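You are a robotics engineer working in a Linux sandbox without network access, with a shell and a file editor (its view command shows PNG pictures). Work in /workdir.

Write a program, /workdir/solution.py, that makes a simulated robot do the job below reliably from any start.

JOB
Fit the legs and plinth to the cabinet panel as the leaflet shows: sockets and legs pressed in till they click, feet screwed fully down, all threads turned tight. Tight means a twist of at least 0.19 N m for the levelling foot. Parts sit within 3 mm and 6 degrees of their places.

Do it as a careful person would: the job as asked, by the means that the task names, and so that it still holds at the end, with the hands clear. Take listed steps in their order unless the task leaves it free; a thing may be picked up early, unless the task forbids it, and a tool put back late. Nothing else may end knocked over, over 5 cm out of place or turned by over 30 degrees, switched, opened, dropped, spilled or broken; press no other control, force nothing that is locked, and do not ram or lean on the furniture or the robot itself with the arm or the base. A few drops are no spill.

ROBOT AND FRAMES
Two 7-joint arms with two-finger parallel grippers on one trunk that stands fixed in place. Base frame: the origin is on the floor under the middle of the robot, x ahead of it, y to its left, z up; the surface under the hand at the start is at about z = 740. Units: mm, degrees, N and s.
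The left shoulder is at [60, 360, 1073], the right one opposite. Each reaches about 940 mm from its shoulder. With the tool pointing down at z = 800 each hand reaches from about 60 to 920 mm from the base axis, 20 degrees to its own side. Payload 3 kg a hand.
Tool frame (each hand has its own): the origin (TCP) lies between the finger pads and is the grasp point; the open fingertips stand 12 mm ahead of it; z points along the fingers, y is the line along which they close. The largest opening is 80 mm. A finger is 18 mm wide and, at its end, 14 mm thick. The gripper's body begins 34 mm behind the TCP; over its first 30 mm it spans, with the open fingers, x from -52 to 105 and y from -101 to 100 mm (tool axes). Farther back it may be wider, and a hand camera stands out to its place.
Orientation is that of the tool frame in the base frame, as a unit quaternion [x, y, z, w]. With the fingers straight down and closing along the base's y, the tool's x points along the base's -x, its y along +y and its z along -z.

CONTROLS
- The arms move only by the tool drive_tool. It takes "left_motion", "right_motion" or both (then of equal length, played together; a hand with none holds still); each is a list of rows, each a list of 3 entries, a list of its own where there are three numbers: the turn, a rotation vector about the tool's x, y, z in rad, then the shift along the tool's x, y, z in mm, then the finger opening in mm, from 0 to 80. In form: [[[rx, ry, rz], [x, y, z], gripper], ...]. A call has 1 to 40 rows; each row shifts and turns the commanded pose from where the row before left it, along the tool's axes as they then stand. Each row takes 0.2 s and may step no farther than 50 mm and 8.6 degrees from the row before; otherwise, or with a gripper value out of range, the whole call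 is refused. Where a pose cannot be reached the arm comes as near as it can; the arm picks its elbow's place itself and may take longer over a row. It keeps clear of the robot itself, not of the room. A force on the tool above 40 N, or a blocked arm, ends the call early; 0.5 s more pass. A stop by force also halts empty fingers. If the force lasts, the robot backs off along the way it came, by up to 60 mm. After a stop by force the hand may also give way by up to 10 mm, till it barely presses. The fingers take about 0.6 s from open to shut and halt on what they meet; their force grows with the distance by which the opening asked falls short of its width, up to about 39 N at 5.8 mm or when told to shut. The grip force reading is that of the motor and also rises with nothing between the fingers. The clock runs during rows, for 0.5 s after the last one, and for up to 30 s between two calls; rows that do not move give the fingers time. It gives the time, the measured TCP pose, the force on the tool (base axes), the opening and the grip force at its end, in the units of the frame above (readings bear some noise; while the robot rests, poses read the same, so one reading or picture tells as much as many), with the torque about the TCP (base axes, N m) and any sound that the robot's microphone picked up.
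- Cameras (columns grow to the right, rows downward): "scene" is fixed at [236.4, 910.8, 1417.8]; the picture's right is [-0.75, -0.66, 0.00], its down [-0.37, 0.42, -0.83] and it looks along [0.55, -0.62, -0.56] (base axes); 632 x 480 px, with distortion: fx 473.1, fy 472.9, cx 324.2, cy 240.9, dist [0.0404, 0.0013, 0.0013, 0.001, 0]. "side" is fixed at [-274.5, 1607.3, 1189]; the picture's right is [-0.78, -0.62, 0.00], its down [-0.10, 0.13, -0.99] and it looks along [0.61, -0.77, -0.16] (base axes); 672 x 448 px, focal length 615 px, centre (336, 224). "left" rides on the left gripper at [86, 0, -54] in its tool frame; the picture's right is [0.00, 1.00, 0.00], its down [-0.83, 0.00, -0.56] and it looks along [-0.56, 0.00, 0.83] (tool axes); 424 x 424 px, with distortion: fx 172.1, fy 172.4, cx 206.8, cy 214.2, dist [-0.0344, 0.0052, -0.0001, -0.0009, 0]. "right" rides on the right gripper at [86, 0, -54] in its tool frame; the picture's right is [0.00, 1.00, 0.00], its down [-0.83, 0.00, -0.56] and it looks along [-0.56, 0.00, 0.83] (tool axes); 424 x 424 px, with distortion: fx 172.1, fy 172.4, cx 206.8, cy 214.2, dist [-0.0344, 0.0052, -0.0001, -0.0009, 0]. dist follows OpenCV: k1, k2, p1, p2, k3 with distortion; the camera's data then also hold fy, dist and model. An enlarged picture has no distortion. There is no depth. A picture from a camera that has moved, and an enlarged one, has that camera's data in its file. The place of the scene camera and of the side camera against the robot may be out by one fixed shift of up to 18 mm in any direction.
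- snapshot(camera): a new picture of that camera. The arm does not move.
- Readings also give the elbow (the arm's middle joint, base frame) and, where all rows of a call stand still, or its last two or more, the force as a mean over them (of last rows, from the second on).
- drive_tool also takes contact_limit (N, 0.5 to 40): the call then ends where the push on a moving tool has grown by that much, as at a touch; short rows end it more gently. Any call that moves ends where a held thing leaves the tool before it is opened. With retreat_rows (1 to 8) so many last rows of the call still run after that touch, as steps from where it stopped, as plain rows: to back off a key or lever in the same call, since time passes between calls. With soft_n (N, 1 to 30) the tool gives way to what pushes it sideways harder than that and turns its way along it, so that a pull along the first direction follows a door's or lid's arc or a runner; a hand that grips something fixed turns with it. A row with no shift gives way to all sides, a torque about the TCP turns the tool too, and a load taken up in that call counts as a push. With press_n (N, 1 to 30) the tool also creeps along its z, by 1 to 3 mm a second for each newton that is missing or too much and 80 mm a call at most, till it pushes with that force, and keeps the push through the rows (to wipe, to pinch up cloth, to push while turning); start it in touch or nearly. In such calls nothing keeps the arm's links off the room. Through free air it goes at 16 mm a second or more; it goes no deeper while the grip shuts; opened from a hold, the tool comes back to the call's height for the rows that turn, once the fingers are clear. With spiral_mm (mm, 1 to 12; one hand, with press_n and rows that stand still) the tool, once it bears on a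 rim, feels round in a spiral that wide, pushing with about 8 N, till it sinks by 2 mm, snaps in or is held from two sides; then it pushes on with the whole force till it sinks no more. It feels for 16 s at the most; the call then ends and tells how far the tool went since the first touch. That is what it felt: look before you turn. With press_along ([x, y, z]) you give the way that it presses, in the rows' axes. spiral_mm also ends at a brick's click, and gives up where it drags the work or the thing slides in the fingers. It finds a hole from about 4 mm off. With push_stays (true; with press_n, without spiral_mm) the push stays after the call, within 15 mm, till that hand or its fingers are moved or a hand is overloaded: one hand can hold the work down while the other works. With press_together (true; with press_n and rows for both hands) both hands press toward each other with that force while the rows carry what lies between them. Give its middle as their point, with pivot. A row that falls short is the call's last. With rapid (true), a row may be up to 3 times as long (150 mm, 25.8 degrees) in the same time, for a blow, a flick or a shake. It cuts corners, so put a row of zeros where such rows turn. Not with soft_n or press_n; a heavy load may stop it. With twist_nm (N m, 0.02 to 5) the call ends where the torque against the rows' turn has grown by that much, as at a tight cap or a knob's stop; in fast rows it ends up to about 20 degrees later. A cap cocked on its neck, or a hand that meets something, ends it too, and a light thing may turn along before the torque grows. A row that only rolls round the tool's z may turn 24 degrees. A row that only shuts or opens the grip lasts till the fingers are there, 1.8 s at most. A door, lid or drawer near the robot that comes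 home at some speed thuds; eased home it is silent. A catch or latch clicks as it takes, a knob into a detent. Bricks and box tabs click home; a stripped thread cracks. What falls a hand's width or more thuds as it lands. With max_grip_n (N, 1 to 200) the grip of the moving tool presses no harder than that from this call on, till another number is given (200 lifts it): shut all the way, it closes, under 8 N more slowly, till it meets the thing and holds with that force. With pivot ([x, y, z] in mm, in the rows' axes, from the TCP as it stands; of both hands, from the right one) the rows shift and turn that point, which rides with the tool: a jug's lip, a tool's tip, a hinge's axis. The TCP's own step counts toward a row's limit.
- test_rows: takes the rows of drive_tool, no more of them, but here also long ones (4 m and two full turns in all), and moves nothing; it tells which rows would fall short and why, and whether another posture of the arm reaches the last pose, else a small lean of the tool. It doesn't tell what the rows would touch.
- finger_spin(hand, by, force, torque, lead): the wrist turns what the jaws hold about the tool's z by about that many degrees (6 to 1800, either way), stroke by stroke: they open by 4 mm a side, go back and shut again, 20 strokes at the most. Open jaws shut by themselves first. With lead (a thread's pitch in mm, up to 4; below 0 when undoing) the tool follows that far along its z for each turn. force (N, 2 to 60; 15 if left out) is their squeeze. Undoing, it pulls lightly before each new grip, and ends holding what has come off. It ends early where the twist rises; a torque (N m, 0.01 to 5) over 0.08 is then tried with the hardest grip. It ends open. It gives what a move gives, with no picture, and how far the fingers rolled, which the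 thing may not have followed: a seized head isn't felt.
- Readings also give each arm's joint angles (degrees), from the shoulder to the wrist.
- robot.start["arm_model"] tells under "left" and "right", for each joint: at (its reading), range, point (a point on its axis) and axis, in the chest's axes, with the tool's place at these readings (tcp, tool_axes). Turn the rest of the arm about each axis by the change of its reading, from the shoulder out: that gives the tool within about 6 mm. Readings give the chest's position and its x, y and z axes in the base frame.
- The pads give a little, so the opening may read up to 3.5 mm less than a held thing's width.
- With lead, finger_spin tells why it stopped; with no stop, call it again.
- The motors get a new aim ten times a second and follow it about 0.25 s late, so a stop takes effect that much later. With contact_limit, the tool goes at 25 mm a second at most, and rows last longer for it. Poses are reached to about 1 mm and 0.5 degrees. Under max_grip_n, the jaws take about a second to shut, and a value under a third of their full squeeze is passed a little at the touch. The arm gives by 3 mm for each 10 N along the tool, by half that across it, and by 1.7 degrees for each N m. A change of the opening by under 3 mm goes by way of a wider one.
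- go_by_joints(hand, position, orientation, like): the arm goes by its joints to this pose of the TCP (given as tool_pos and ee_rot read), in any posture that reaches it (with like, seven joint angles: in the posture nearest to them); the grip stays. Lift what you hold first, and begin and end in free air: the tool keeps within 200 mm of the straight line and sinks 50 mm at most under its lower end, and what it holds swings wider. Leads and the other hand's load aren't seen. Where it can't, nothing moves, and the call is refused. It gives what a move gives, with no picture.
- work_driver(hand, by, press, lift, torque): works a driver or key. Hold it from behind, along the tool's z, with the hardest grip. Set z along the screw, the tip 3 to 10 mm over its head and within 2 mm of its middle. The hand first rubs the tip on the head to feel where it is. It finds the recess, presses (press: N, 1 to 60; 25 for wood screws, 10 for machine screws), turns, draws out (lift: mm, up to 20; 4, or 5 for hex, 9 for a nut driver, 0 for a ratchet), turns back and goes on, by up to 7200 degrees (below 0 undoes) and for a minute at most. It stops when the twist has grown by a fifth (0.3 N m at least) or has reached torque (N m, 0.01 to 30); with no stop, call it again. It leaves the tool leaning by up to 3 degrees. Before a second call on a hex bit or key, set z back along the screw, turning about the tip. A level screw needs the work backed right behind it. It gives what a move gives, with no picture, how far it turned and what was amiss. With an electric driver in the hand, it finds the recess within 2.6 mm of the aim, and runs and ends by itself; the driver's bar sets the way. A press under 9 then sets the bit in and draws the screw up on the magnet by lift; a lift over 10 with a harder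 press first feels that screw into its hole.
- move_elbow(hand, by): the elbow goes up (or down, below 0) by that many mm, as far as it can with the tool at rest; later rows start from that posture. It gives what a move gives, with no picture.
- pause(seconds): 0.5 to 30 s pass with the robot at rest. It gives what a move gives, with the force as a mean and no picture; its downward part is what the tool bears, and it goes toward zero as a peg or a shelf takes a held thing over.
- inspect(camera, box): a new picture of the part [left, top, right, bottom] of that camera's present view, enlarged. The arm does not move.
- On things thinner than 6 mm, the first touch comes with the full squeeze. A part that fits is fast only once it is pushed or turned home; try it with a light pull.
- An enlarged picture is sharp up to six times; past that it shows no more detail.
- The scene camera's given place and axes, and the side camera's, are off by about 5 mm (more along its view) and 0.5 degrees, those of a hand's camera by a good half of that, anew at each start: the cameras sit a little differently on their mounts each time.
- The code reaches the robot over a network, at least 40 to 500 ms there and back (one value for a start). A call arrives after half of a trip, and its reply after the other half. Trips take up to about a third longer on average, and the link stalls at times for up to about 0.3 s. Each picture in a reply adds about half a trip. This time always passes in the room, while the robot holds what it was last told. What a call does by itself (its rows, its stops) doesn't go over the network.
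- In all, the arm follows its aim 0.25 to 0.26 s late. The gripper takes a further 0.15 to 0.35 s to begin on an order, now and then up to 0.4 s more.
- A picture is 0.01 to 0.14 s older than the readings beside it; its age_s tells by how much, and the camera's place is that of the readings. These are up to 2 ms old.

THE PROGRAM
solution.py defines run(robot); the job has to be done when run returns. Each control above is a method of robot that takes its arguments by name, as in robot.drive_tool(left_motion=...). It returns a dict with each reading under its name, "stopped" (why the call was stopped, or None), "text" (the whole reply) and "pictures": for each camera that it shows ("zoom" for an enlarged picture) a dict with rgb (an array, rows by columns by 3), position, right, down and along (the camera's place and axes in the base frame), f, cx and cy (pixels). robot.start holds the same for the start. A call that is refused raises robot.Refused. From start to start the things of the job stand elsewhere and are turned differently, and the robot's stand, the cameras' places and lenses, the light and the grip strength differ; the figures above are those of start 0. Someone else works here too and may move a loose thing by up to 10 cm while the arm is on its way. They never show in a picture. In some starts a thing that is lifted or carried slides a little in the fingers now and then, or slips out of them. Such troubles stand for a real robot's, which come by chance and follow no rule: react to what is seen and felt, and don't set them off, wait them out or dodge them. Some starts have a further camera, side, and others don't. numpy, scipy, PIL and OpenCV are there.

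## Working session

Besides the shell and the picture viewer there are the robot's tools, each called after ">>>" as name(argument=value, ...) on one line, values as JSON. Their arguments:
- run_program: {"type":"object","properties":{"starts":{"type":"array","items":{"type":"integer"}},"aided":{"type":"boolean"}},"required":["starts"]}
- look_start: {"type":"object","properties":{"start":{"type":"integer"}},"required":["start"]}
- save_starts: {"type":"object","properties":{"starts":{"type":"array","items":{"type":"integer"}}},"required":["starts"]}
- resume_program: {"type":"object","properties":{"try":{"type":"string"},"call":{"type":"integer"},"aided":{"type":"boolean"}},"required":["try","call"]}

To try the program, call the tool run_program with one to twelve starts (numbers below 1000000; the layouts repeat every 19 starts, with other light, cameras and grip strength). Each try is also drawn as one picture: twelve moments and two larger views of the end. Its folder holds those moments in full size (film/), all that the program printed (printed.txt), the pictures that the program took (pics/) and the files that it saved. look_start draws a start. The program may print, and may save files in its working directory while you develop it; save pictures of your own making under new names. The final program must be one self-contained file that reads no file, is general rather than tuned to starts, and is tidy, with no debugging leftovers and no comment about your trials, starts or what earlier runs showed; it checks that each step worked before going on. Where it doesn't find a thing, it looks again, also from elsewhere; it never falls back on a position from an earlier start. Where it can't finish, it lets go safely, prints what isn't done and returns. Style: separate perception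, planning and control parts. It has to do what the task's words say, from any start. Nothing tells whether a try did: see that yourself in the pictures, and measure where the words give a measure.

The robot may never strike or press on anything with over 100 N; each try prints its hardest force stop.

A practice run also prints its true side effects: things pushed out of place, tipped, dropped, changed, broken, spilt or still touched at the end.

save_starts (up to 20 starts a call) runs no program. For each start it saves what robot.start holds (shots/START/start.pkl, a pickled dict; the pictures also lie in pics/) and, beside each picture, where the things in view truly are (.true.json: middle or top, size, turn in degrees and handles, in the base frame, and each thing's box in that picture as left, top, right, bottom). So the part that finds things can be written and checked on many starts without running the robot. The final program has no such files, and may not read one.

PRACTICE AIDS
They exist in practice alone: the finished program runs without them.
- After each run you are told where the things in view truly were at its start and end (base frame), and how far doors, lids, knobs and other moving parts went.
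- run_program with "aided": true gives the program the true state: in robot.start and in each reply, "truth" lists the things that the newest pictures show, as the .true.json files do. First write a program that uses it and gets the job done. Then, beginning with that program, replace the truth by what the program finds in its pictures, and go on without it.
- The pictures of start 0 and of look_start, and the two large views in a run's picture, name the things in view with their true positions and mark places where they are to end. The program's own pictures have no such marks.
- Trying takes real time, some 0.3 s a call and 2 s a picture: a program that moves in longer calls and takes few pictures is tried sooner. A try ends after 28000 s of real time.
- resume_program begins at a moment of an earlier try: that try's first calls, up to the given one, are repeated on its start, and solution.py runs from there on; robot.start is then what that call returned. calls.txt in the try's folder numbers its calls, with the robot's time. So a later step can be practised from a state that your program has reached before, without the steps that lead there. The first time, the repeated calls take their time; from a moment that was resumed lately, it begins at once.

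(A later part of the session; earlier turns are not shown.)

```bash
cd /workdir; cat dev/src/c_plan.py dev/src/d_ctrl.py
```

```text
# ======================================================================================
# Planning
# ======================================================================================

FINGERS_DOWN = np.diag([-1.0, 1.0, -1.0])
FINGERTIP = 12.1
WORK_X, WORK_Y = 690.0, 200.0
CAMERA_PLACE = np.array([86.0, 0.0, -54.0])
HAND_SHAPE = Shape("hand", [Box((-52, -101, -110), (45, 101, -34)), Box((45, -28, -90), (106, 28, -34)),
                            Cylinder(88, -175, -110), Cylinder(60, -260, -175)])
HAND = HAND_SHAPE.surface(12)


def tool_pose(position, yaw, lean=(0, 0, 0)):
    """Fingers down and the camera behind the heading yaw, then leant by a level rotation vector."""
    return Pose(position, turn(lean) @ turn(UP * yaw) @ FINGERS_DOWN)


def attitude(tool):
    """The yaw and the lean that tool_pose takes to give this pose."""
    axis = np.cross(-UP, tool.R[:, 2])
    size = np.linalg.norm(axis)
    lean = axis / max(size, 1e-9) * np.degrees(np.arctan2(size, -tool.R[2, 2]))
    return bearing(-(turn(-lean) @ tool.R)[:, 0]), lean


def leaning(yaw, angle):
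    """The lean that points the fingertips toward the heading yaw."""
    return heading(yaw - 90) * angle


def viewpoint(reach, target, yaw, height, lean=0.0):
    """A tool pose whose camera, height above the target, has it well clear of the fingers."""
    camera = target + UP * height - heading(yaw) * height * np.tan(np.radians(20 + lean))
    for _ in range(3):
        yaw, lean = bearing(target - camera), np.degrees(np.arctan2(apart(target, camera), height)) - 20
        tool = tool_pose((0, 0, 0), yaw, leaning(yaw, lean))
        tool = reach.pulled_in(tool.shifted(camera - tool(CAMERA_PLACE)))
        camera = tool(CAMERA_PLACE)
    return tool


class Reach:
    """What one arm can reach: its wrist stays within an arm's length and within its range of roll."""

    LENGTH, WRIST_BACK, WRIST_ASIDE = 716.0, 207.0, 88.0

    def __init__(self, start, side):
        model = start["arm_model"][side]
        self.shoulder = np.array(start["chest position"]) + np.array(model["point"][0]) @ np.array(start["chest axes"])
        low, high = model["range"][6]
        self.roll_middle = (low + high) / 2 * (1 if side == "left" else -1)
        self.roll_range = (high - low) / 2

    def wrist(self, tool):
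        along = tool.R[:, 2]
        point = tool.p - along * self.WRIST_BACK
        inward = self.shoulder - point
        inward -= along * (inward @ along)
        return point + inward / np.linalg.norm(inward) * self.WRIST_ASIDE

    def slack(self, tool):
        return self.LENGTH - np.linalg.norm(self.wrist(tool) - self.shoulder)

    def roll(self, tool):
        """The wrist's roll, from the middle of its range."""
        return wrap(attitude(tool)[0] - bearing(tool.p - self.shoulder) - self.roll_middle)

    def allows(self, tool, slack=0.0):
        return self.slack(tool) >= slack and abs(self.roll(tool)) < self.roll_range - 20

    def pulled_in(self, tool):
        """The nearest pose at the same height that is within the arm's length."""
        inward = heading(bearing(self.shoulder - tool.p))
        for _ in range(20):
            if self.slack(tool) >= 0:
                break
            tool = tool.shifted(inward * (0.5 - self.slack(tool)))
        return tool

    def between(self, start, end, step, angle_step):
        """Poses from start (left out) to end, with the wrist rolling the way that its range allows."""
        (yaw0, lean0), (yaw1, lean1) = attitude(start), attitude(end)
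        expected = self.roll(end) - self.roll(start) + wrap(bearing(end.p - self.shoulder) - bearing(start.p - self.shoulder))
        change = wrap(yaw1 - yaw0)
        if abs(change) > 25:
            change += 360 * round((expected - change) / 360)
        angle = np.hypot(change, np.linalg.norm(lean1 - lean0)) * 1.05
        count = int(max(1, np.ceil(np.linalg.norm(end.p - start.p) / step), np.ceil(angle / angle_step)))
        return [tool_pose(start.p + (end.p - start.p) * t, yaw0 + change * t, lean0 + (lean1 - lean0) * t)
                for t in np.arange(1, count + 1) / count]


@dataclass(eq=False)
class Thing:
    shape: Shape
    pose: Pose

    def distance(self, points):
        return self.shape.distance(self.pose.inverse()(points))


class Bench:
    """What is known of the table: the panel, the parts on it, the loose parts and the racks."""

    def __init__(self):
        self.panel = None
        self.fitted = {}
        self.loose = []
        self.racks = []

    @property
    def table(self):
        return self.panel.p[2] - PANEL_THICKNESS if self.panel else TABLE

    def seat(self, shape, station):
        """Where a part belongs; a clip's head and the plinth's brackets face each other."""
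        height = UP * SPECS[shape].seated
        if shape is PLINTH:
            return self.panel * Pose.level(height + [0, PLINTH_OFFSET, 0], 180)
        return self.panel * Pose.level(STATIONS[station] + height, 90 if shape is CLIP else 0)

    def on_panel(self, point):
        return PANEL.distance(self.panel.inverse()(point) * [1, 1, 0] - UP) < 0

    def floor(self, points):
        """The height of the table or the panel under each point."""
        inside = (abs(self.panel.inverse()(points)[..., :2]) < PANEL.solids[0].high[:2] - 2).all(-1)
        return self.table + inside * PANEL_THICKNESS

    def assembly(self):
        return [Thing(PANEL, self.panel)] + [Thing(shape, self.panel * place) for (shape, _), place in self.fitted.items()]

    def assembly_shape(self):
        """The panel with its parts and its empty holes as one shape."""
        solids, lines = list(PANEL.solids), []
        for (shape, _), place in self.fitted.items():
            if shape in (SOCKET, LEG, FOOT):
                solids += [solid.shifted(place.p) for solid in shape.solids]
        for station, centre in enumerate(STATIONS):
            if (SOCKET, station) not in self.fitted:
                lines += [line + centre for line in HOLE_PAIR.lines]
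        return Shape("panel", solids, lines, 360)

    def mark_fitted(self, shape, station):
        self.fitted[shape, station] = self.panel.inverse() * self.seat(shape, station)

    def obstacles(self, *without):
        things = self.loose + self.racks + (self.assembly() if self.panel else [])
        return [thing for thing in things if thing not in without]


def row_of(things, shape):
    """A level frame along the row in which the parts of this shape stand, and the row's half length."""
    points = np.array([thing.pose.p for thing in things if thing.shape is shape])
    ends = max(itertools.combinations(points, 2), key=lambda pair: apart(*pair))
    return Pose.level((ends[0] + ends[1]) / 2, wrap(bearing(ends[1] - ends[0]), 180)), apart(*ends) / 2


def racks_under(things, table):
    """The racks of the sockets and the legs, and the plinth's stand."""
    rows = [row_of(things, SOCKET), row_of(things, LEG)]
    rows += [(thing.pose, 35) for thing in things if thing.shape is PLINTH]
    return [Thing(Shape("rack", [block(half + 42, 32, -26, 0)]), Pose((*pose.p[:2], table + 26), pose.R))
            for pose, half in rows]


def align_with_racks(bench):
    """A socket's pegs lie across its rack, between the rails; a leg's square peg follows its rack."""
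    for thing in bench.loose:
        if thing.shape is SOCKET:
            across = bench.racks[0].pose.yaw + 90
            thing.pose = Pose.level(thing.pose.p, across + wrap(thing.pose.yaw - across, 90))
        elif thing.shape is LEG:
            thing.pose = Pose.level(thing.pose.p, bench.racks[1].pose.yaw)


def hand_points(reach, tool, opening, load=None):
    """Points on the fingers, the hand, the wrist, the forearm and the load."""
    half = opening / 2
    finger = np.vstack([Box((-9, half, -12), (9, half + 14, 12)).surface(6),
                        Box((-12, half, -34), (12, half + 26, -14)).surface(8)])
    points = [tool(HAND), tool(finger), tool(finger * [1, -1, 1])]
    wrist = reach.wrist(tool)
    along = (reach.shoulder - wrist) / np.linalg.norm(reach.shoulder - wrist)
    aside = np.cross(along, UP)
    points += [wrist + along * s + aside * a - UP * b
               for s in range(-30, 240, 15) for a, b in ((0, 65), (50, 45), (-50, 45), (68, 0), (-68, 0))]
    if load:
        points.append((tool * load.pose)(load.shape.surface(10)))
    return np.vstack(points)


def clearance(points, things, cap=60.0):
    nearest = cap
    for thing in things:
        close = points[points[:, 2] < thing.pose.p[2] + nearest]
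        if len(close):
            nearest = min(nearest, thing.distance(close).min())
    return nearest


def plan_route(reach, start, goal, opening, load, things):
    """Waypoints up, across and down, at the lowest height that clears everything."""
    for height in np.arange(max(start.p[2], goal.p[2]), 1120, 15.0):
        over = [reach.pulled_in(pose.raised(height - pose.p[2])) for pose in (start, goal)]
        if all(clearance(hand_points(reach, pose, opening, load), things, 23) >= 22
               for pose in over[:1] + reach.between(*over, 20, 12)):
            return over + [goal]
    return [reach.pulled_in(pose.raised(1120 - pose.p[2])) for pose in (start, goal)] + [goal]


def grasp_options(reach, thing, final):
    """Tool poses that grasp the thing, the least leant first; a final grasp is one that can also fit it."""
    shape, pose = thing.shape, thing.pose
    point = pose(-UP * SPECS[shape].depth)
    outward = bearing(point - reach.shoulder)
    if shape is FOOT:
        yaws = [outward + offset for offset in range(0, 360, 15)]
    elif shape is CLIP:
        yaws = [pose.yaw + side + offset for offset in (0, -20, 20, -40, 40) for side in ((0,) if final else (0, 180))]
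    else:
        yaws = [pose.yaw + offset for offset in range(0, 360, 90 if shape is LEG else 180)]
    yield [tool_pose(point, yaw) for yaw in yaws]
    if shape in (SOCKET, LEG):
        for angle in (1.5, 3, 4.5):
            yield [tool_pose(point, yaw, leaning(outward, angle)) for yaw in yaws]
    if not final:
        for angle, short in [(angle, 0) for angle in range(5, 45, 6)] + [(42, 4), (48, 4), (48, 8)]:
            tools = [tool_pose(point, yaw, leaning(yaw, sign * angle)) for yaw in yaws for sign in (-1, 1)]
            yield [tool.shifted(-tool.R[:, 2] * short) for tool in tools]


def between_pads(shape, place):
    """Where the closing pads bring a part that lay at place in the tool frame."""
    place = Pose(place.p, turn([np.degrees(np.arctan2(-place.R[1, 2], -place.R[2, 2])), 0, 0]) @ place.R)
    if shape in (SOCKET, PLINTH):
        place = place.turned(-UP * wrap(place.yaw, 90))
    return place.shifted([0, -place.p[1], 0])


def approach_of(grasp, thing):
    """Where the hand waits and looks before it closes in."""
    return grasp.shifted(-grasp.R[:, 2] * (SPECS[thing.shape].depth + 48))


def plan_grasp(reach, thing, things, table, final=True):
    """The grasp with room for the hand that leans least, or None."""
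    opening = SPECS[thing.shape].opening
    for options in grasp_options(reach, thing, final):
        rated = []
        for grasp in options:
            if reach.allows(grasp) and reach.allows(approach_of(grasp, thing), -2):
                points = np.vstack([hand_points(reach, pose, opening) for pose in (grasp, approach_of(grasp, thing))])
                room = clearance(points, things, 20)
                if room > 7 and points[:, 2].min() > table + 5:
                    skew = abs(wrap(attitude(grasp)[0] - thing.pose.yaw, 180)) if thing.shape is CLIP else 0
                    rated.append((room - abs(reach.roll(grasp) + reach.roll_middle) / 30 - skew / 5, grasp))
        if rated:
            return max(rated, key=lambda entry: entry[0])[1]
    return None


def tool_for(reach, seat, load):
    """The tool pose that puts the load on its seat, turned as its symmetry and the wrist allow best."""
    period = {SOCKET: 180, LEG: 90, FOOT: 15}.get(load.shape, 360)
    options = [seat * Pose.level((0, 0, 0), yaw) * load.pose.inverse() for yaw in range(0, 360, period)]
    options = [tool for tool in options if reach.allows(tool, -1)]
    return min(options, key=lambda tool: tool.angle_to(tool_pose(tool.p, 0)), default=None)


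def plan_spot(carrier, grasp, fetcher, thing, bench, reserved):
    """A pose on the table, off the reserved space, where the carrier can leave the thing for the fetcher."""
    things = bench.obstacles(thing)
    top = bench.table + SPECS[thing.shape].length
    rack_y = max(rack.pose.p[1] for rack in bench.racks)
    near_x = WORK_X - 100
    spots = np.array([(x, y, top) for x in np.arange(near_x, near_x + 200, 15) for y in np.arange(-330, rack_y + 280, 15)])
    room = np.min([other.distance(spots - UP * (top - bench.table - 5)) for other in [*things, *reserved]], 0)
    cost = -np.minimum(room, 115) + abs(spots[:, 0] - near_x - 50) / 5 + abs(spots[:, 1] - grasp.p[1]) / 50
    for spot in spots[np.argsort(cost + 1000 * (room <= 50))][:int((room > 50).sum())]:
        if not fetcher.allows(tool_pose(spot, 0), 12):
            continue
        for yaw in (0, 30, -30, 60, -60, 90, -90, 180):
            placed = Pose.level(spot, thing.pose.yaw + yaw)
            tool = placed * thing.pose.inverse() * grasp
            if (carrier.allows(tool, 5) and carrier.allows(tool.raised(60))
                    and clearance(hand_points(carrier, tool, 80), things, 15) > 12
                    and plan_grasp(fetcher, Thing(thing.shape, placed), things, bench.table)):
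                return placed
    return None


def panel_path(start, end, pivot_x):
    """Panel poses: slide to the place where it is turned, turn, slide on."""
    spot = np.array([pivot_x, end.p[1], start.p[2]])
    change = wrap(end.yaw - start.yaw)
    stops = [(start.p, 0.0), (spot, 0.0), (spot, change), (end.p, change)]
    poses = []
    for (p0, yaw0), (p1, yaw1) in zip(stops, stops[1:]):
        count = int(max(np.ceil(apart(p0, p1) / 8), np.ceil(abs(yaw1 - yaw0) / 3)))
        poses += [Pose.level(p0 + (p1 - p0) * t, start.yaw + yaw0 + (yaw1 - yaw0) * t)
                  for t in np.arange(1, count + 1) / max(count, 1)]
    return poses


def work_pose(bench):
    """Where the left hand reaches all four legs upright and the right hand the plinth's edge."""
    rack_edge = min(rack.pose.p[1] - 32 for rack in bench.racks if rack.pose.p[1] > bench.panel.p[1])
    return Pose.level((WORK_X, min(WORK_Y, rack_edge - np.hypot(150, 120) - 10), bench.panel.p[2]), 180)


@dataclass
class Drag:
    station: int
    handle: Pose
    pivot_x: float
    path: list
    blockers: list


def plan_drag(reach, bench, stations):
    """How to pull the panel to its work pose by a socket, with the fewest loose parts in the way."""
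    height = SPECS[SOCKET].seated - SPECS[SOCKET].depth
    goal, rim, best = work_pose(bench), PANEL.surface(9), None
    for pivot_x in np.linspace(goal.p[0], bench.panel.p[0] + 30, 7):
        path = panel_path(bench.panel, goal, pivot_x)
        swept = np.vstack([pose(rim[rim[:, 2] == -9]) for pose in path])
        gaps = [thing.distance(swept).min() for thing in bench.loose]
        blockers = [thing for thing, gap in zip(bench.loose, gaps) if gap < 9]
        for station, yaw in itertools.product(stations, (0, 180)):
            handle = tool_pose(STATIONS[station] + UP * height, yaw)
            if all(reach.allows(pose * handle, 8) for pose in path):
                roll = max(abs(reach.roll(pose * handle)) for pose in path)
                cost = 100 * len(blockers) - min([gap for gap in gaps if gap >= 9] + [25]) + roll / 20
                if best is None or cost < best[0]:
                    best = cost, Drag(station, handle, pivot_x, path, blockers)


# ======================================================================================
# Control
# ======================================================================================

class Blocked(Failure):
    """The arm met something, or fell short, where it should have moved freely."""


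class Slipped(Failure):
    """The load has left the fingers."""


class Arm:
    """One arm. Rows are steps from the commanded pose, so that pose (aim) is tracked here."""

    def __init__(self, robot, side):
        self.robot, self.side = robot, side
        self.reach = Reach(robot.start, side)
        self.mount = Pose()
        self.load = self.source = None
        self.heard = ""
        self.read(robot.start)
        self.aim, self.opening = self.pose, 80.0
        self.lens = self.look()
        self.lens_place = self.pose.inverse() * self.lens.given

    def read(self, reply):
        value = lambda name: reply[f"{self.side}_{name}"]
        self.pose = Pose(value("tool_pos"), Rotation.from_quat(value("ee_rot")).as_matrix())
        self.force = np.array(reply.get(f"{self.side}_mean force", value("force")), float)
        self.width = value("width")
        self.heard += " ".join(line for line in reply["text"].split("\n") if line.startswith("heard"))
        return reply["stopped"]

    def look(self, points=None):
        """A picture of the hand's camera; with points, one enlarged to show them."""
        if points is None:
            picture = self.call("snapshot", camera=self.side)["pictures"][self.side]
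        else:
            pixels = self.lens.project(points, self.pose * self.lens_place * self.mount)
            size = self.lens.light.shape[0]
            span = np.clip(np.ptp(pixels, axis=0).max() + 12, 72, size)
            corner = np.clip((pixels.min(0) + pixels.max(0) - span) / 2, 0, size - span)
            box = [int(round(edge)) for edge in (*corner, *(corner + span))]
            picture = self.call("inspect", camera=self.side, box=box)["pictures"]["zoom"]
        return View(picture, self.pose, self.width, self.mount)

    def call(self, control, **arguments):
        try:
            return getattr(self.robot, control)(**arguments)
        except self.robot.Refused as refusal:
            raise Blocked(f"{control} was refused: {refusal}") from refusal

    def drive(self, poses, **limits):
        """Play one row for each pose; gives the reason of a stop, or None."""
        for first in range(0, len(poses), 40):
            rows, last = [], self.aim
            for pose in poses[first:first + 40]:
                step = last.inverse() * pose
                rows.append([Rotation.from_matrix(step.R).as_rotvec().tolist(), step.p.tolist(), float(self.opening)])
                last = pose
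            stopped = self.read(self.call("drive_tool", **{f"{self.side}_motion": rows}, **limits))
            self.aim = last
            if self.load and self.width < SPECS[self.load.shape].width - 8:
                name, self.aim, self.load = self.load.shape.name, self.pose, None
                raise Slipped(f"the {name} slipped out of the fingers")
            if stopped:
                return stopped
        return None

    def move(self, *waypoints, step=40.0, rest=1, **limits):
        """Go through the waypoints without meeting anything."""
        poses, last = [], self.aim
        for waypoint in waypoints:
            if np.linalg.norm(waypoint.p - last.p) > 0.01 or waypoint.angle_to(last) > 0.01:
                poses += self.reach.between(last, waypoint, step, 8.0) + [waypoint] * rest
            last = waypoint
        stopped = self.drive(poses or [last], **limits)
        if stopped or np.linalg.norm(self.pose.p - last.p) > 8 or self.pose.angle_to(last) > 3:
            self.aim = self.pose
            raise Blocked(f"the {self.side} arm did not get through")

    def settle(self, goal, gain):
        """A short move that also draws the tracked aim toward the measured pose."""
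        self.move(goal, step=10)
        off = Rotation.from_matrix(self.pose.R @ self.aim.R.T).as_rotvec(degrees=True)
        self.aim = self.aim.shifted((self.pose.p - self.aim.p) * gain).turned(off * gain)

    def home_in(self, goal, tolerance):
        for _ in range(3):
            self.settle(goal, 0.6)
            if np.linalg.norm(self.pose.p - goal.p) < tolerance:
                return

    def close_in(self, goal, heights):
        for height, gain in zip(heights, (0.5, 0.5, 0.35, 0.25)):
            self.settle(goal.raised(height), gain)

    def feel(self, goal, limit, step=1.5):
        """Go straight toward goal till something pushes back by limit; gives the way that is left."""
        start = self.aim
        way = goal.p - start.p
        if self.drive(self.reach.between(start, goal, step, 2.0), contact_limit=limit):
            self.aim = Pose(start.p + way * ((self.pose.p - start.p) @ way) / (way @ way), goal.R)
        return float((goal.p - self.pose.p) @ way / np.linalg.norm(way))

    def grip(self, opening):
        self.opening = opening
        self.drive([self.aim] * 2)

    def press(self, force):
        """Push down step by step, yielding sideways, till the push reaches force or something clicks."""
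        floor = self.pose.p[2] - 12 - force / 1.5
        while "snap" not in self.heard and self.force[2] < force and self.aim.p[2] > floor:
            step = np.clip((force + 2 - self.force[2]) / 3, 1.0, 2.5)
            self.drive([self.aim.shifted(self.force * [0.12, 0.12, 0] - UP * step)] * 3)

    def relax(self):
        self.move(Pose(self.pose.p, self.aim.R))

    def screw(self, angle, torque, lead):
        """Turn what the fingers hold; gives whether the twist rose to torque."""
        reply = self.call("finger_spin", hand=self.side, by=angle, force=20, torque=torque, lead=lead)
        self.read(reply)
        self.aim, self.opening, self.load = self.pose, min(80.0, self.width), None
        return "rose to the torque" in reply["text"]
```

```bash
cd /workdir; cat dev/src/e_job.py
```

```text
# ======================================================================================
# The job
# ======================================================================================

PARKING = {"left": (430, 560, 1080), "right": (420, -520, 1080)}
LOOKOUTS = {"left": [(660, 520, 1020), (760, 380, 1020), (680, 200, 1020)],
            "right": [(660, -20, 1020), (740, -120, 1020), (620, -130, 1020)]}
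CALIBRATION_VIEWS = {"left": [(70, 230, -15), (0, 200, 15), (-80, 210, 0), (-160, 210, 0)],
                     "right": [(20, 210, 0), (85, 200, 15), (150, 210, 0)]}
SEARCH_AREA = (540, -300), (1000, 780)
KIT = {SOCKET: 4, LEG: 4, CLIP: 2, FOOT: 4}
PLINTH_STATIONS = (2, 3)
NUDGES = [np.zeros(3)] + [heading(angle) * 1.3 for angle in (0, 180, 90, 270)]
THREAD_PITCH, FOOT_TORQUE = 3.0, 0.28
PAD_TWIST = 2.0
ATTEMPTS = 4


class Missing(Failure):
    """A part is not where it was last seen."""


class Job:
    def __init__(self, robot):
        self.left, self.right = Arm(robot, "left"), Arm(robot, "right")
        self.bench = Bench()

    # ---- getting about

    def go(self, arm, goal, *ignored):
        things = self.bench.obstacles(*ignored)
        arm.move(*plan_route(arm.reach, arm.aim, goal, arm.width, arm.load, things), step=32 if arm.load else 45)

    def park(self, arm):
        if apart(arm.aim.p, PARKING[arm.side]) > 20:
            self.go(arm, tool_pose(PARKING[arm.side], *((0,) if arm.load is None else attitude(arm.aim))))

    def travel(self, arm, goal, *ignored):
        self.park(self.right if arm is self.left else self.left)
        self.go(arm, goal, *ignored)

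    def rise(self, arm, height):
        arm.move(arm.reach.pulled_in(arm.aim.raised(height)), step=15)

    def release(self, arm, opening, height):
        """Open the fingers and draw them back along the tool."""
        arm.load = None
        arm.grip(opening)
        arm.move(arm.aim.shifted(-arm.aim.R[:, 2] * height), step=15)

    # ---- looking

    def close_up(self, arm, shape, pose, margin=8.0):
        """An enlarged view of a part, knowing what stands in front of it."""
        view = arm.look(np.vstack([pose(shape.points) + heading(yaw) * margin for yaw in (45, 135, 225, 315)]))
        things = self.bench.obstacles(*self.bench.racks)
        if arm.load:
            things.append(Thing(arm.load.shape, arm.pose * arm.load.pose))
        view.screens += [(thing.shape, thing.pose) for thing in things
                         if thing.shape is not PANEL and not (thing.shape is shape and np.linalg.norm(thing.pose.p - pose.p) < 20)]
        return view

    def tour(self, arm, poses):
        views = []
        for pose in poses:
            self.travel(arm, pose)
            views.append(arm.look())
            if arm.load:
                views[-1].screens.append((arm.load.shape, arm.pose * arm.load.pose))
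        return views

    def touch_panel(self):
        """Take the panel's height by touch."""
        arm, panel = self.left, self.bench.panel
        tool = tool_pose(panel.p + UP * FINGERTIP, 0)
        arm.opening = 0.0
        self.travel(arm, tool.raised(40))
        arm.move(tool.raised(12))
        if arm.feel(tool.raised(-12), 5) < 2:
            raise Failure("the panel is not under the fingers")
        self.bench.panel = panel.raised(arm.pose.p[2] - tool.p[2])
        self.rise(arm, 20)
        arm.opening = 80.0

    def calibrate_camera(self, arm, panel_doubt):
        views = self.tour(arm, [viewpoint(arm.reach, self.bench.panel.p, *view) for view in CALIBRATION_VIEWS[arm.side]])
        panel = find_panel(views[-1:], self.bench.panel.p - 300, self.bench.panel.p + 300, self.bench.panel.p[2])
        if panel is None or apart(panel.p, self.bench.panel.p) < 15:
            panel = self.bench.panel
        for reach in (14, 3):
            sightings = sight_holes(panel, views, reach)
            if len(sightings) < 12:
                raise Failure("the panel's holes do not show clearly")
            mount, panel, error = calibrate(panel, sightings, panel_doubt)
            for view in views:
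                view.camera = view.given * mount
        if error > 0.6:
            raise Failure("the views of the panel do not agree")
        arm.mount, self.bench.panel = mount, panel

    def survey(self):
        """Find the panel, check both cameras against its holes, and find the parts."""
        views = self.look_around(self.left)
        self.bench.panel = find_panel(views, *SEARCH_AREA, TABLE + PANEL_THICKNESS)
        if self.bench.panel is None:
            raise Failure("the panel is not in sight")
        self.touch_panel()
        self.calibrate_camera(self.left, 20)
        self.calibrate_camera(self.right, 0.2)
        for view in views:
            view.camera = view.given * self.left.mount
        self.take_stock(views, self.look_around(self.right))
        self.bench.racks = racks_under(self.bench.loose, self.bench.table)
        align_with_racks(self.bench)

    def survey_again(self):
        """Find everything anew that may have moved."""
        self.find_panel_again(120, 40)
        self.take_stock(self.look_around(self.left), self.look_around(self.right))
        align_with_racks(self.bench)

    def look_around(self, arm):
        return self.tour(arm, [tool_pose(place, 0) for place in LOOKOUTS[arm.side]])

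    def take_stock(self, left_views, right_views):
        bench, views = self.bench, left_views + right_views
        in_use = [shape for shape, _ in bench.fitted] + [arm.load.shape for arm in (self.left, self.right) if arm.load]
        wanted = {shape: count - in_use.count(shape) for shape, count in KIT.items() if count > in_use.count(shape)}
        found = find_parts({shape: bench.table + SPECS[shape].lying for shape in wanted}, views, *SEARCH_AREA)
        loose = []
        for shape, count in wanted.items():
            poses = [pose for other, pose in found if other is shape and not bench.on_panel(pose.p)][:count]
            loose += [Thing(shape, pose) for pose in poses]
            if len(poses) < count:
                raise Failure(f"only {len(poses)} of {count} parts '{shape.name}' are in sight")
        if PLINTH not in in_use:
            plinth = find_plinth(right_views, (580, -440), (900, 0), bench.table + SPECS[PLINTH].lying)
            if plinth is None:
                raise Failure("the plinth is not in sight")
            loose.append(Thing(PLINTH, refine(PLINTH, plinth, right_views, (5, 5, 5, 0, 0, 2), (6, 4, 3, 2))[0]))
        bench.loose = loose

    def find_panel_again(self, reach, spin):
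        bench = self.bench
        views = self.tour(self.left, [viewpoint(self.left.reach, bench.panel.p, 0, 330)])
        pose, quality = locate(bench.assembly_shape(), bench.panel, views, reach, spin)
        if quality < 0.3:
            raise Failure("the panel is not where it was left")
        bench.panel = pose

    def sight(self, arm, shape, guess, spin=0.0, reach=7.0):
        pose, quality = locate(shape, guess, [self.close_up(arm, shape, guess)], reach, spin)
        if quality < 0.3:
            raise Missing(f"the {shape.name} is not where it was expected")
        return pose

    def check_load(self, arm):
        load = arm.load
        guess = arm.pose * load.pose
        pose, quality = locate_held(load.shape, guess, arm.look(guess(load.shape.points * 1.1)))
        if quality < 0.25:
            raise Failure(f"the {load.shape.name} does not show in the fingers")
        load.pose = arm.pose.inverse() * pose

    # ---- loose parts

    def grasp_for(self, arm, thing, final=True, ignored=()):
        things = self.bench.obstacles(thing, *ignored, *self.bench.racks)
        return plan_grasp(arm.reach, thing, things, self.bench.table, final)

    def close_on(self, arm, shape, grasp):
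        """Bring the fingers round a part and shut them; gives the tool's pose at that moment."""
        spec, back = SPECS[shape], -grasp.R[:, 2]
        arm.move(grasp.shifted(back * (spec.depth + 28)), step=20)
        arm.home_in(grasp.shifted(back * (spec.depth + 17)), 1.8)
        if arm.feel(grasp, 6, step=5) > 3.5:
            raise Missing(f"the fingers met something above the {shape.name}")
        tool = arm.pose
        arm.grip(0)
        if abs(arm.width - spec.width) > 3.5:
            raise Missing(f"the fingers did not close on the {shape.name}")
        return tool

    def pick(self, arm, thing, final=True):
        self.put_back(arm)
        spec = SPECS[thing.shape]
        grasp = self.grasp_for(arm, thing, final)
        if grasp is None:
            raise Failure(f"there is no room to grasp the {thing.shape.name}")
        arm.opening = spec.opening
        self.travel(arm, approach_of(grasp, thing))
        seen = self.sight(arm, thing.shape, thing.pose, {CLIP: 12, SOCKET: 4, PLINTH: 2}.get(thing.shape, 0))
        if thing.shape is PLINTH:
            seen = seen * Pose(((seen.inverse() * thing.pose).p[0], 0, 0))
        grasp, thing.pose = seen * thing.pose.inverse() * grasp, seen
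        place = self.close_on(arm, thing.shape, grasp).inverse() * thing.pose
        self.bench.loose.remove(thing)
        arm.load, arm.source = Thing(thing.shape, between_pads(thing.shape, place)), thing.pose
        self.rise(arm, 35)

    def set_down(self, arm, tool):
        load = arm.load
        self.travel(arm, tool.raised(45))
        arm.close_in(tool, (32, 25))
        if arm.feel(tool.raised(-7), 3, step=1.5) < 1:
            raise Failure(f"there is nothing under the {load.shape.name}")
        rest = arm.pose * load.pose
        self.bench.loose.append(Thing(load.shape, Pose.level((*rest.p[:2], (tool * load.pose).p[2]), rest.yaw)))
        self.release(arm, SPECS[load.shape].opening, SPECS[load.shape].depth + 40)

    def plinth(self):
        return next(thing for thing in self.bench.loose if thing.shape is PLINTH)

    def plinth_is_aside(self):
        return apart(self.plinth().pose.p, self.bench.racks[-1].pose.p) > 110

    def move_plinth_aside(self):
        plinth = self.plinth()
        self.pick(self.right, plinth)
        edge = min(thing.pose.p[1] for thing in self.bench.loose + self.bench.racks)
        spot = Pose.level((plinth.pose.p[0], edge - 150, self.bench.table + SPECS[PLINTH].length), plinth.pose.yaw)
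        self.set_down(self.right, spot * self.right.load.pose.inverse())

    def put_back(self, arm):
        if arm.load:
            self.set_down(arm, arm.source * arm.load.pose.inverse())

    def plan_relay(self, thing, reserved):
        """The arm that can take the part and the level pose at which it can leave it, or None."""
        for arm, final in ((self.left, True), (self.right, False), (self.left, False)):
            grasp = self.grasp_for(arm, thing, final)
            spot = grasp and plan_spot(arm.reach, grasp, self.left.reach, thing, self.bench, reserved)
            if spot:
                return arm, final, spot
        return None

    def relay(self, thing, reserved=()):
        """Put a loose part where the left hand can take it upright."""
        plan = self.plan_relay(thing, reserved)
        if plan is None and not self.plinth_is_aside():
            self.move_plinth_aside()
            plan = self.plan_relay(thing, reserved)
        if plan is None:
            raise Failure(f"the {thing.shape.name} cannot be brought within reach")
        arm, final, spot = plan
        self.pick(arm, thing, final)
        self.set_down(arm, spot * arm.load.pose.inverse())

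    def fetch(self, shape):
        """Have a part of this shape in the left hand."""
        arm = self.left
        if arm.load and arm.load.shape is not shape:
            self.put_back(arm)
        for _ in range(3):
            if arm.load:
                return
            things = sorted((thing for thing in self.bench.loose if thing.shape is shape),
                            key=lambda thing: apart(thing.pose.p, arm.reach.shoulder))
            ready = next((thing for thing in things if self.grasp_for(arm, thing)), None)
            if ready:
                self.pick(arm, ready)
            elif any(self.grasp_for(arm, thing, ignored=[self.plinth()]) for thing in things):
                self.move_plinth_aside()
            else:
                self.relay(things[0])
        if not arm.load:
            raise Failure(f"no {shape.name} could be fetched")

    # ---- fitting

    def sight_station(self, base, station):
        """Look at the holes or the part at this station and correct the panel's place by it."""
        bench = self.bench
        guess = bench.panel * Pose(STATIONS[station]) if base is HOLE_PAIR else bench.seat(base, station)
        bench.panel = bench.panel.shifted(self.sight(self.left, base, guess).p - guess.p)

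    def line_up(self, shape, station, base, drop):
        """Hold the load above its base on the panel, look at both, and give the tool pose that seats it."""
        arm, bench = self.left, self.bench
        seat = bench.seat(shape, station)
        tool = tool_for(arm.reach, seat, arm.load)
        if tool is None:
            raise Failure(f"the place of the {shape.name} is out of reach")
        turned = seat.inverse() * tool * arm.load.pose
        self.travel(arm, arm.reach.pulled_in(tool.raised(drop + SPECS[shape].hover)))
        self.check_load(arm)
        self.sight_station(base, station)
        return bench.seat(shape, station) * turned * arm.load.pose.inverse()

    def enter(self, tool, drop, slack):
        """Lower the load the last drop mm, to within slack of tool, feeling about if it lands on the rim."""
        arm = self.left
        arm.close_in(tool, (drop + 22, drop + 12, drop + 6))
        arm.heard = ""
        for nudge in NUDGES:
            arm.settle(tool.shifted(nudge).raised(drop + 3), 0.25)
            if arm.feel(tool.shifted(nudge), 7) > slack:
                arm.press(11)
            if arm.pose.p[2] - tool.p[2] < slack:
                return
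            arm.move(Pose(arm.pose.p + UP * 4, arm.aim.R))
        self.rise(arm, drop + 20)
        raise Failure(f"the {arm.load.shape.name} did not go in")

    def click_in(self, shape, station, base, drop):
        """Push a part in; gives whether it clicked at its proper depth."""
        arm, bench = self.left, self.bench
        self.fetch(shape)
        tool = self.line_up(shape, station, base, drop)
        self.enter(tool, drop, 8.5)
        arm.press(26)
        arm.relax()
        bench.panel = bench.panel.shifted((arm.pose.p - tool.p) * [1, 1, 0])
        bench.mark_fitted(shape, station)
        home = "snap" in arm.heard and abs(arm.pose.p[2] - tool.p[2]) < 2
        self.release(arm, SPECS[shape].opening, SPECS[shape].depth + 24)
        return home

    def press_home(self, shape, station, force, opening=0.0):
        """Push on a fitted part with the fingertips; their height then tells whether it is home."""
        arm = self.left
        top = self.bench.seat(shape, station)
        tool = tool_pose(top.p + UP * FINGERTIP, top.yaw + 90 * round((attitude(arm.aim)[0] - top.yaw) / 90))
        if apart(arm.aim.p, tool.p) > 10 or arm.aim.p[2] > tool.p[2] + 25:
            tool = tool_pose(tool.p, top.yaw + 180)
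            self.travel(arm, tool.raised(40))
        arm.move(tool.raised(14))
        arm.grip(opening)
        arm.feel(tool.raised(-3 - force / 1.6), force, step=1.2)
        excess = arm.pose.p[2] - tool.p[2]
        self.rise(arm, 45)
        if abs(excess) > 1.8:
            raise Failure(f"the {shape.name} stands {excess:.1f} mm too high")

    def fit_socket(self, station):
        if (SOCKET, station) not in self.bench.fitted:
            self.click_in(SOCKET, station, HOLE_PAIR, 11)
        self.press_home(SOCKET, station, 25, opening=12)

    def fit_first_socket(self):
        """Fit the socket by which the panel can be pulled to where both hands can work on it."""
        drag = plan_drag(self.left.reach, self.bench, [station for _, station in self.bench.fitted] or range(4))
        if drag is None:
            raise Failure("the panel is out of reach")
        self.fit_socket(drag.station)

    def move_panel(self):
        arm, bench = self.left, self.bench
        drag = plan_drag(arm.reach, bench, [station for _, station in bench.fitted])
        if drag is None:
            raise Failure("the panel is out of reach")
        for thing in drag.blockers:
            self.relay(thing, [Thing(PANEL, pose) for pose in drag.path[::4] + drag.path[-1:]])
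        arm.opening = SPECS[SOCKET].opening
        self.travel(arm, (bench.panel * drag.handle).raised(50))
        self.sight_station(SOCKET, drag.station)
        self.close_on(arm, SOCKET, bench.panel * drag.handle)
        path = panel_path(bench.panel, drag.path[-1], drag.pivot_x)
        twist = np.clip(wrap(path[-1].yaw - bench.panel.yaw) / 4, -PAD_TWIST, PAD_TWIST)
        try:
            arm.move(*[(pose * drag.handle).turned(UP * twist).raised(1) for pose in path], rest=0, contact_limit=25)
        finally:
            pulled = arm.pose.turned(-UP * twist) * drag.handle.inverse()
            bench.panel = Pose.level((*pulled.p[:2], bench.panel.p[2]), pulled.yaw)
        self.release(arm, SPECS[SOCKET].opening, 45)
        self.find_panel_again(20, 8)

    def fit_leg(self, station):
        if (LEG, station) in self.bench.fitted or not self.click_in(LEG, station, SOCKET, 20):
            self.press_home(LEG, station, 20)
        else:
            self.rise(self.left, 20)

    def sight_clip(self, station):
        arm, seat = self.left, self.bench.seat(CLIP, station)
        self.travel(arm, viewpoint(arm.reach, seat.p, seat.yaw + 180, 210, 10))
        return self.sight(arm, CLIP, seat, 12)

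    def fit_clip(self, station):
        arm = self.left
        if (CLIP, station) not in self.bench.fitted:
            self.fetch(CLIP)
            free_fall = SPECS[LEG].seated - SPECS[CLIP].seated - 31
            tool = self.line_up(CLIP, station, LEG, free_fall + 49).raised(free_fall)
            arm.move(tool.raised(56), step=20)
            self.enter(tool, 19, 4)
            self.release(arm, 50, 60)
            self.bench.mark_fitted(CLIP, station)
        self.sight_clip(station)

    def fit_foot(self, station):
        arm = self.left
        if (FOOT, station) not in self.bench.fitted:
            self.fetch(FOOT)
            tool = self.line_up(FOOT, station, LEG, 28)
            self.enter(tool.raised(8), 20, 10)
            for _ in range(4):
                if arm.screw(1800, FOOT_TORQUE, THREAD_PITCH):
                    break
            self.release(arm, 80, 30)
            self.bench.mark_fitted(FOOT, station)
        self.press_home(FOOT, station, 5)

    def plinth_seat(self):
        """The plinth's seat as the heads of the two clips give it."""
        heads = [self.sight_clip(station)([CLIP_REACH, 0, 0]) for station in PLINTH_STATIONS]
        middle = Pose.level((heads[0] + heads[1]) / 2, bearing(heads[0] - heads[1]))
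        return middle * Pose((0, -6.5, SPECS[PLINTH].seated - SPECS[CLIP].seated))

    def watch_plinth(self, guess):
        """The plinth's pose as the left camera sees it from across the panel."""
        view = self.close_up(self.left, PLINTH, guess)
        view.screens.append((HAND_SHAPE, self.right.pose))
        pose, quality = locate_board(guess, view)
        if quality < 0.3:
            raise Failure("the plinth does not show where it should be")
        if self.right.load:
            self.right.load.pose = self.right.pose.inverse() * pose
        return pose

    def fit_plinth(self):
        """Bring the plinth down beside the feet, lay it against the clips' heads, and slide it down on them."""
        arm = self.right
        seat = self.plinth_seat()
        along, inward = seat.R[:, 0], seat.R[:, 1]
        if not arm.load:
            self.pick(arm, self.plinth())
        self.travel(arm, seat.shifted(-inward * 35).raised(30) * arm.load.pose.inverse())
        self.go(self.left, viewpoint(self.left.reach, seat.p - UP * 70, bearing(-inward), 240, 30))
        self.watch_plinth(arm.pose * arm.load.pose)
        for nudge in (0, 1.3, -1.3):
            for gap, gain in ((15, 0.5), (9, 0.5), (5, 0.35)):
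                arm.settle(seat.shifted(-inward * gap).raised(30) * arm.load.pose.inverse(), gain)
            self.watch_plinth(arm.pose * arm.load.pose)
            tool = seat.shifted(along * nudge + inward) * arm.load.pose.inverse()
            arm.settle(tool.raised(28), 0)
            arm.feel(tool.raised(-2), 6)
            if is_seated(self.watch_plinth(arm.pose * arm.load.pose), seat):
                arm.move(Pose(arm.pose.p - inward * 0.5, arm.aim.R))
                self.release(arm, 30, 50)
                self.bench.mark_fitted(PLINTH, 0)
                return
            arm.move(tool.raised(32), step=5)
        arm.move(tool.shifted(-inward * 35).raised(32), step=10)
        raise Failure("the plinth did not slide onto the clips")

    # ---- the whole

    def steps(self):
        yield "finding the parts", self.survey
        yield "the first socket", self.fit_first_socket
        yield "moving the panel", self.move_panel
        for name, fit, stations in (("socket", self.fit_socket, range(4)), ("leg", self.fit_leg, (2, 0, 3, 1)),
                                    ("clip", self.fit_clip, PLINTH_STATIONS), ("foot", self.fit_foot, (2, 0, 3, 1))):
            for station in stations:
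                yield f"{name} {station + 1}", functools.partial(fit, station)
        yield "the plinth", self.fit_plinth

    def withdraw(self, arm):
        """Lift a hand clear, opening it if it is not carrying anything."""
        if arm.aim.p[2] < 1000:
            if not arm.load and arm.opening == 0 and arm.width > 3:
                arm.grip(min(80.0, arm.width + 12))
            self.rise(arm, min(120, 1000 - arm.aim.p[2]))

    def attempt(self, name, step):
        """Do a step; after a trouble, draw back, look at everything again and repeat it."""
        for count in range(ATTEMPTS):
            try:
                if count:
                    self.withdraw(self.left)
                    self.withdraw(self.right)
                    if step != self.survey:
                        self.survey_again()
                step()
                return True
            except Failure as trouble:
                print(f"{name}: {trouble}")
        return False

    def work(self):
        """Do the steps in their order; gives the names of those that are not done."""
        steps = list(self.steps())
        for done, (name, step) in enumerate(steps):
            if not self.attempt(name, step):
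                return [name for name, _ in steps[done:]]
        return []

    def finish(self):
        """Put back what is still held and take both hands away."""
        for arm in (self.left, self.right):
            for action in (self.withdraw, self.put_back, self.withdraw, self.park):
                try:
                    action(arm)
                except Failure as trouble:
                    print(f"clearing the {arm.side} hand: {trouble}")


def run(robot):
    job = Job(robot)
    not_done = job.work()
    job.finish()
    print("Not done: " + ", ".join(not_done) if not_done else "All parts are fitted.")
```

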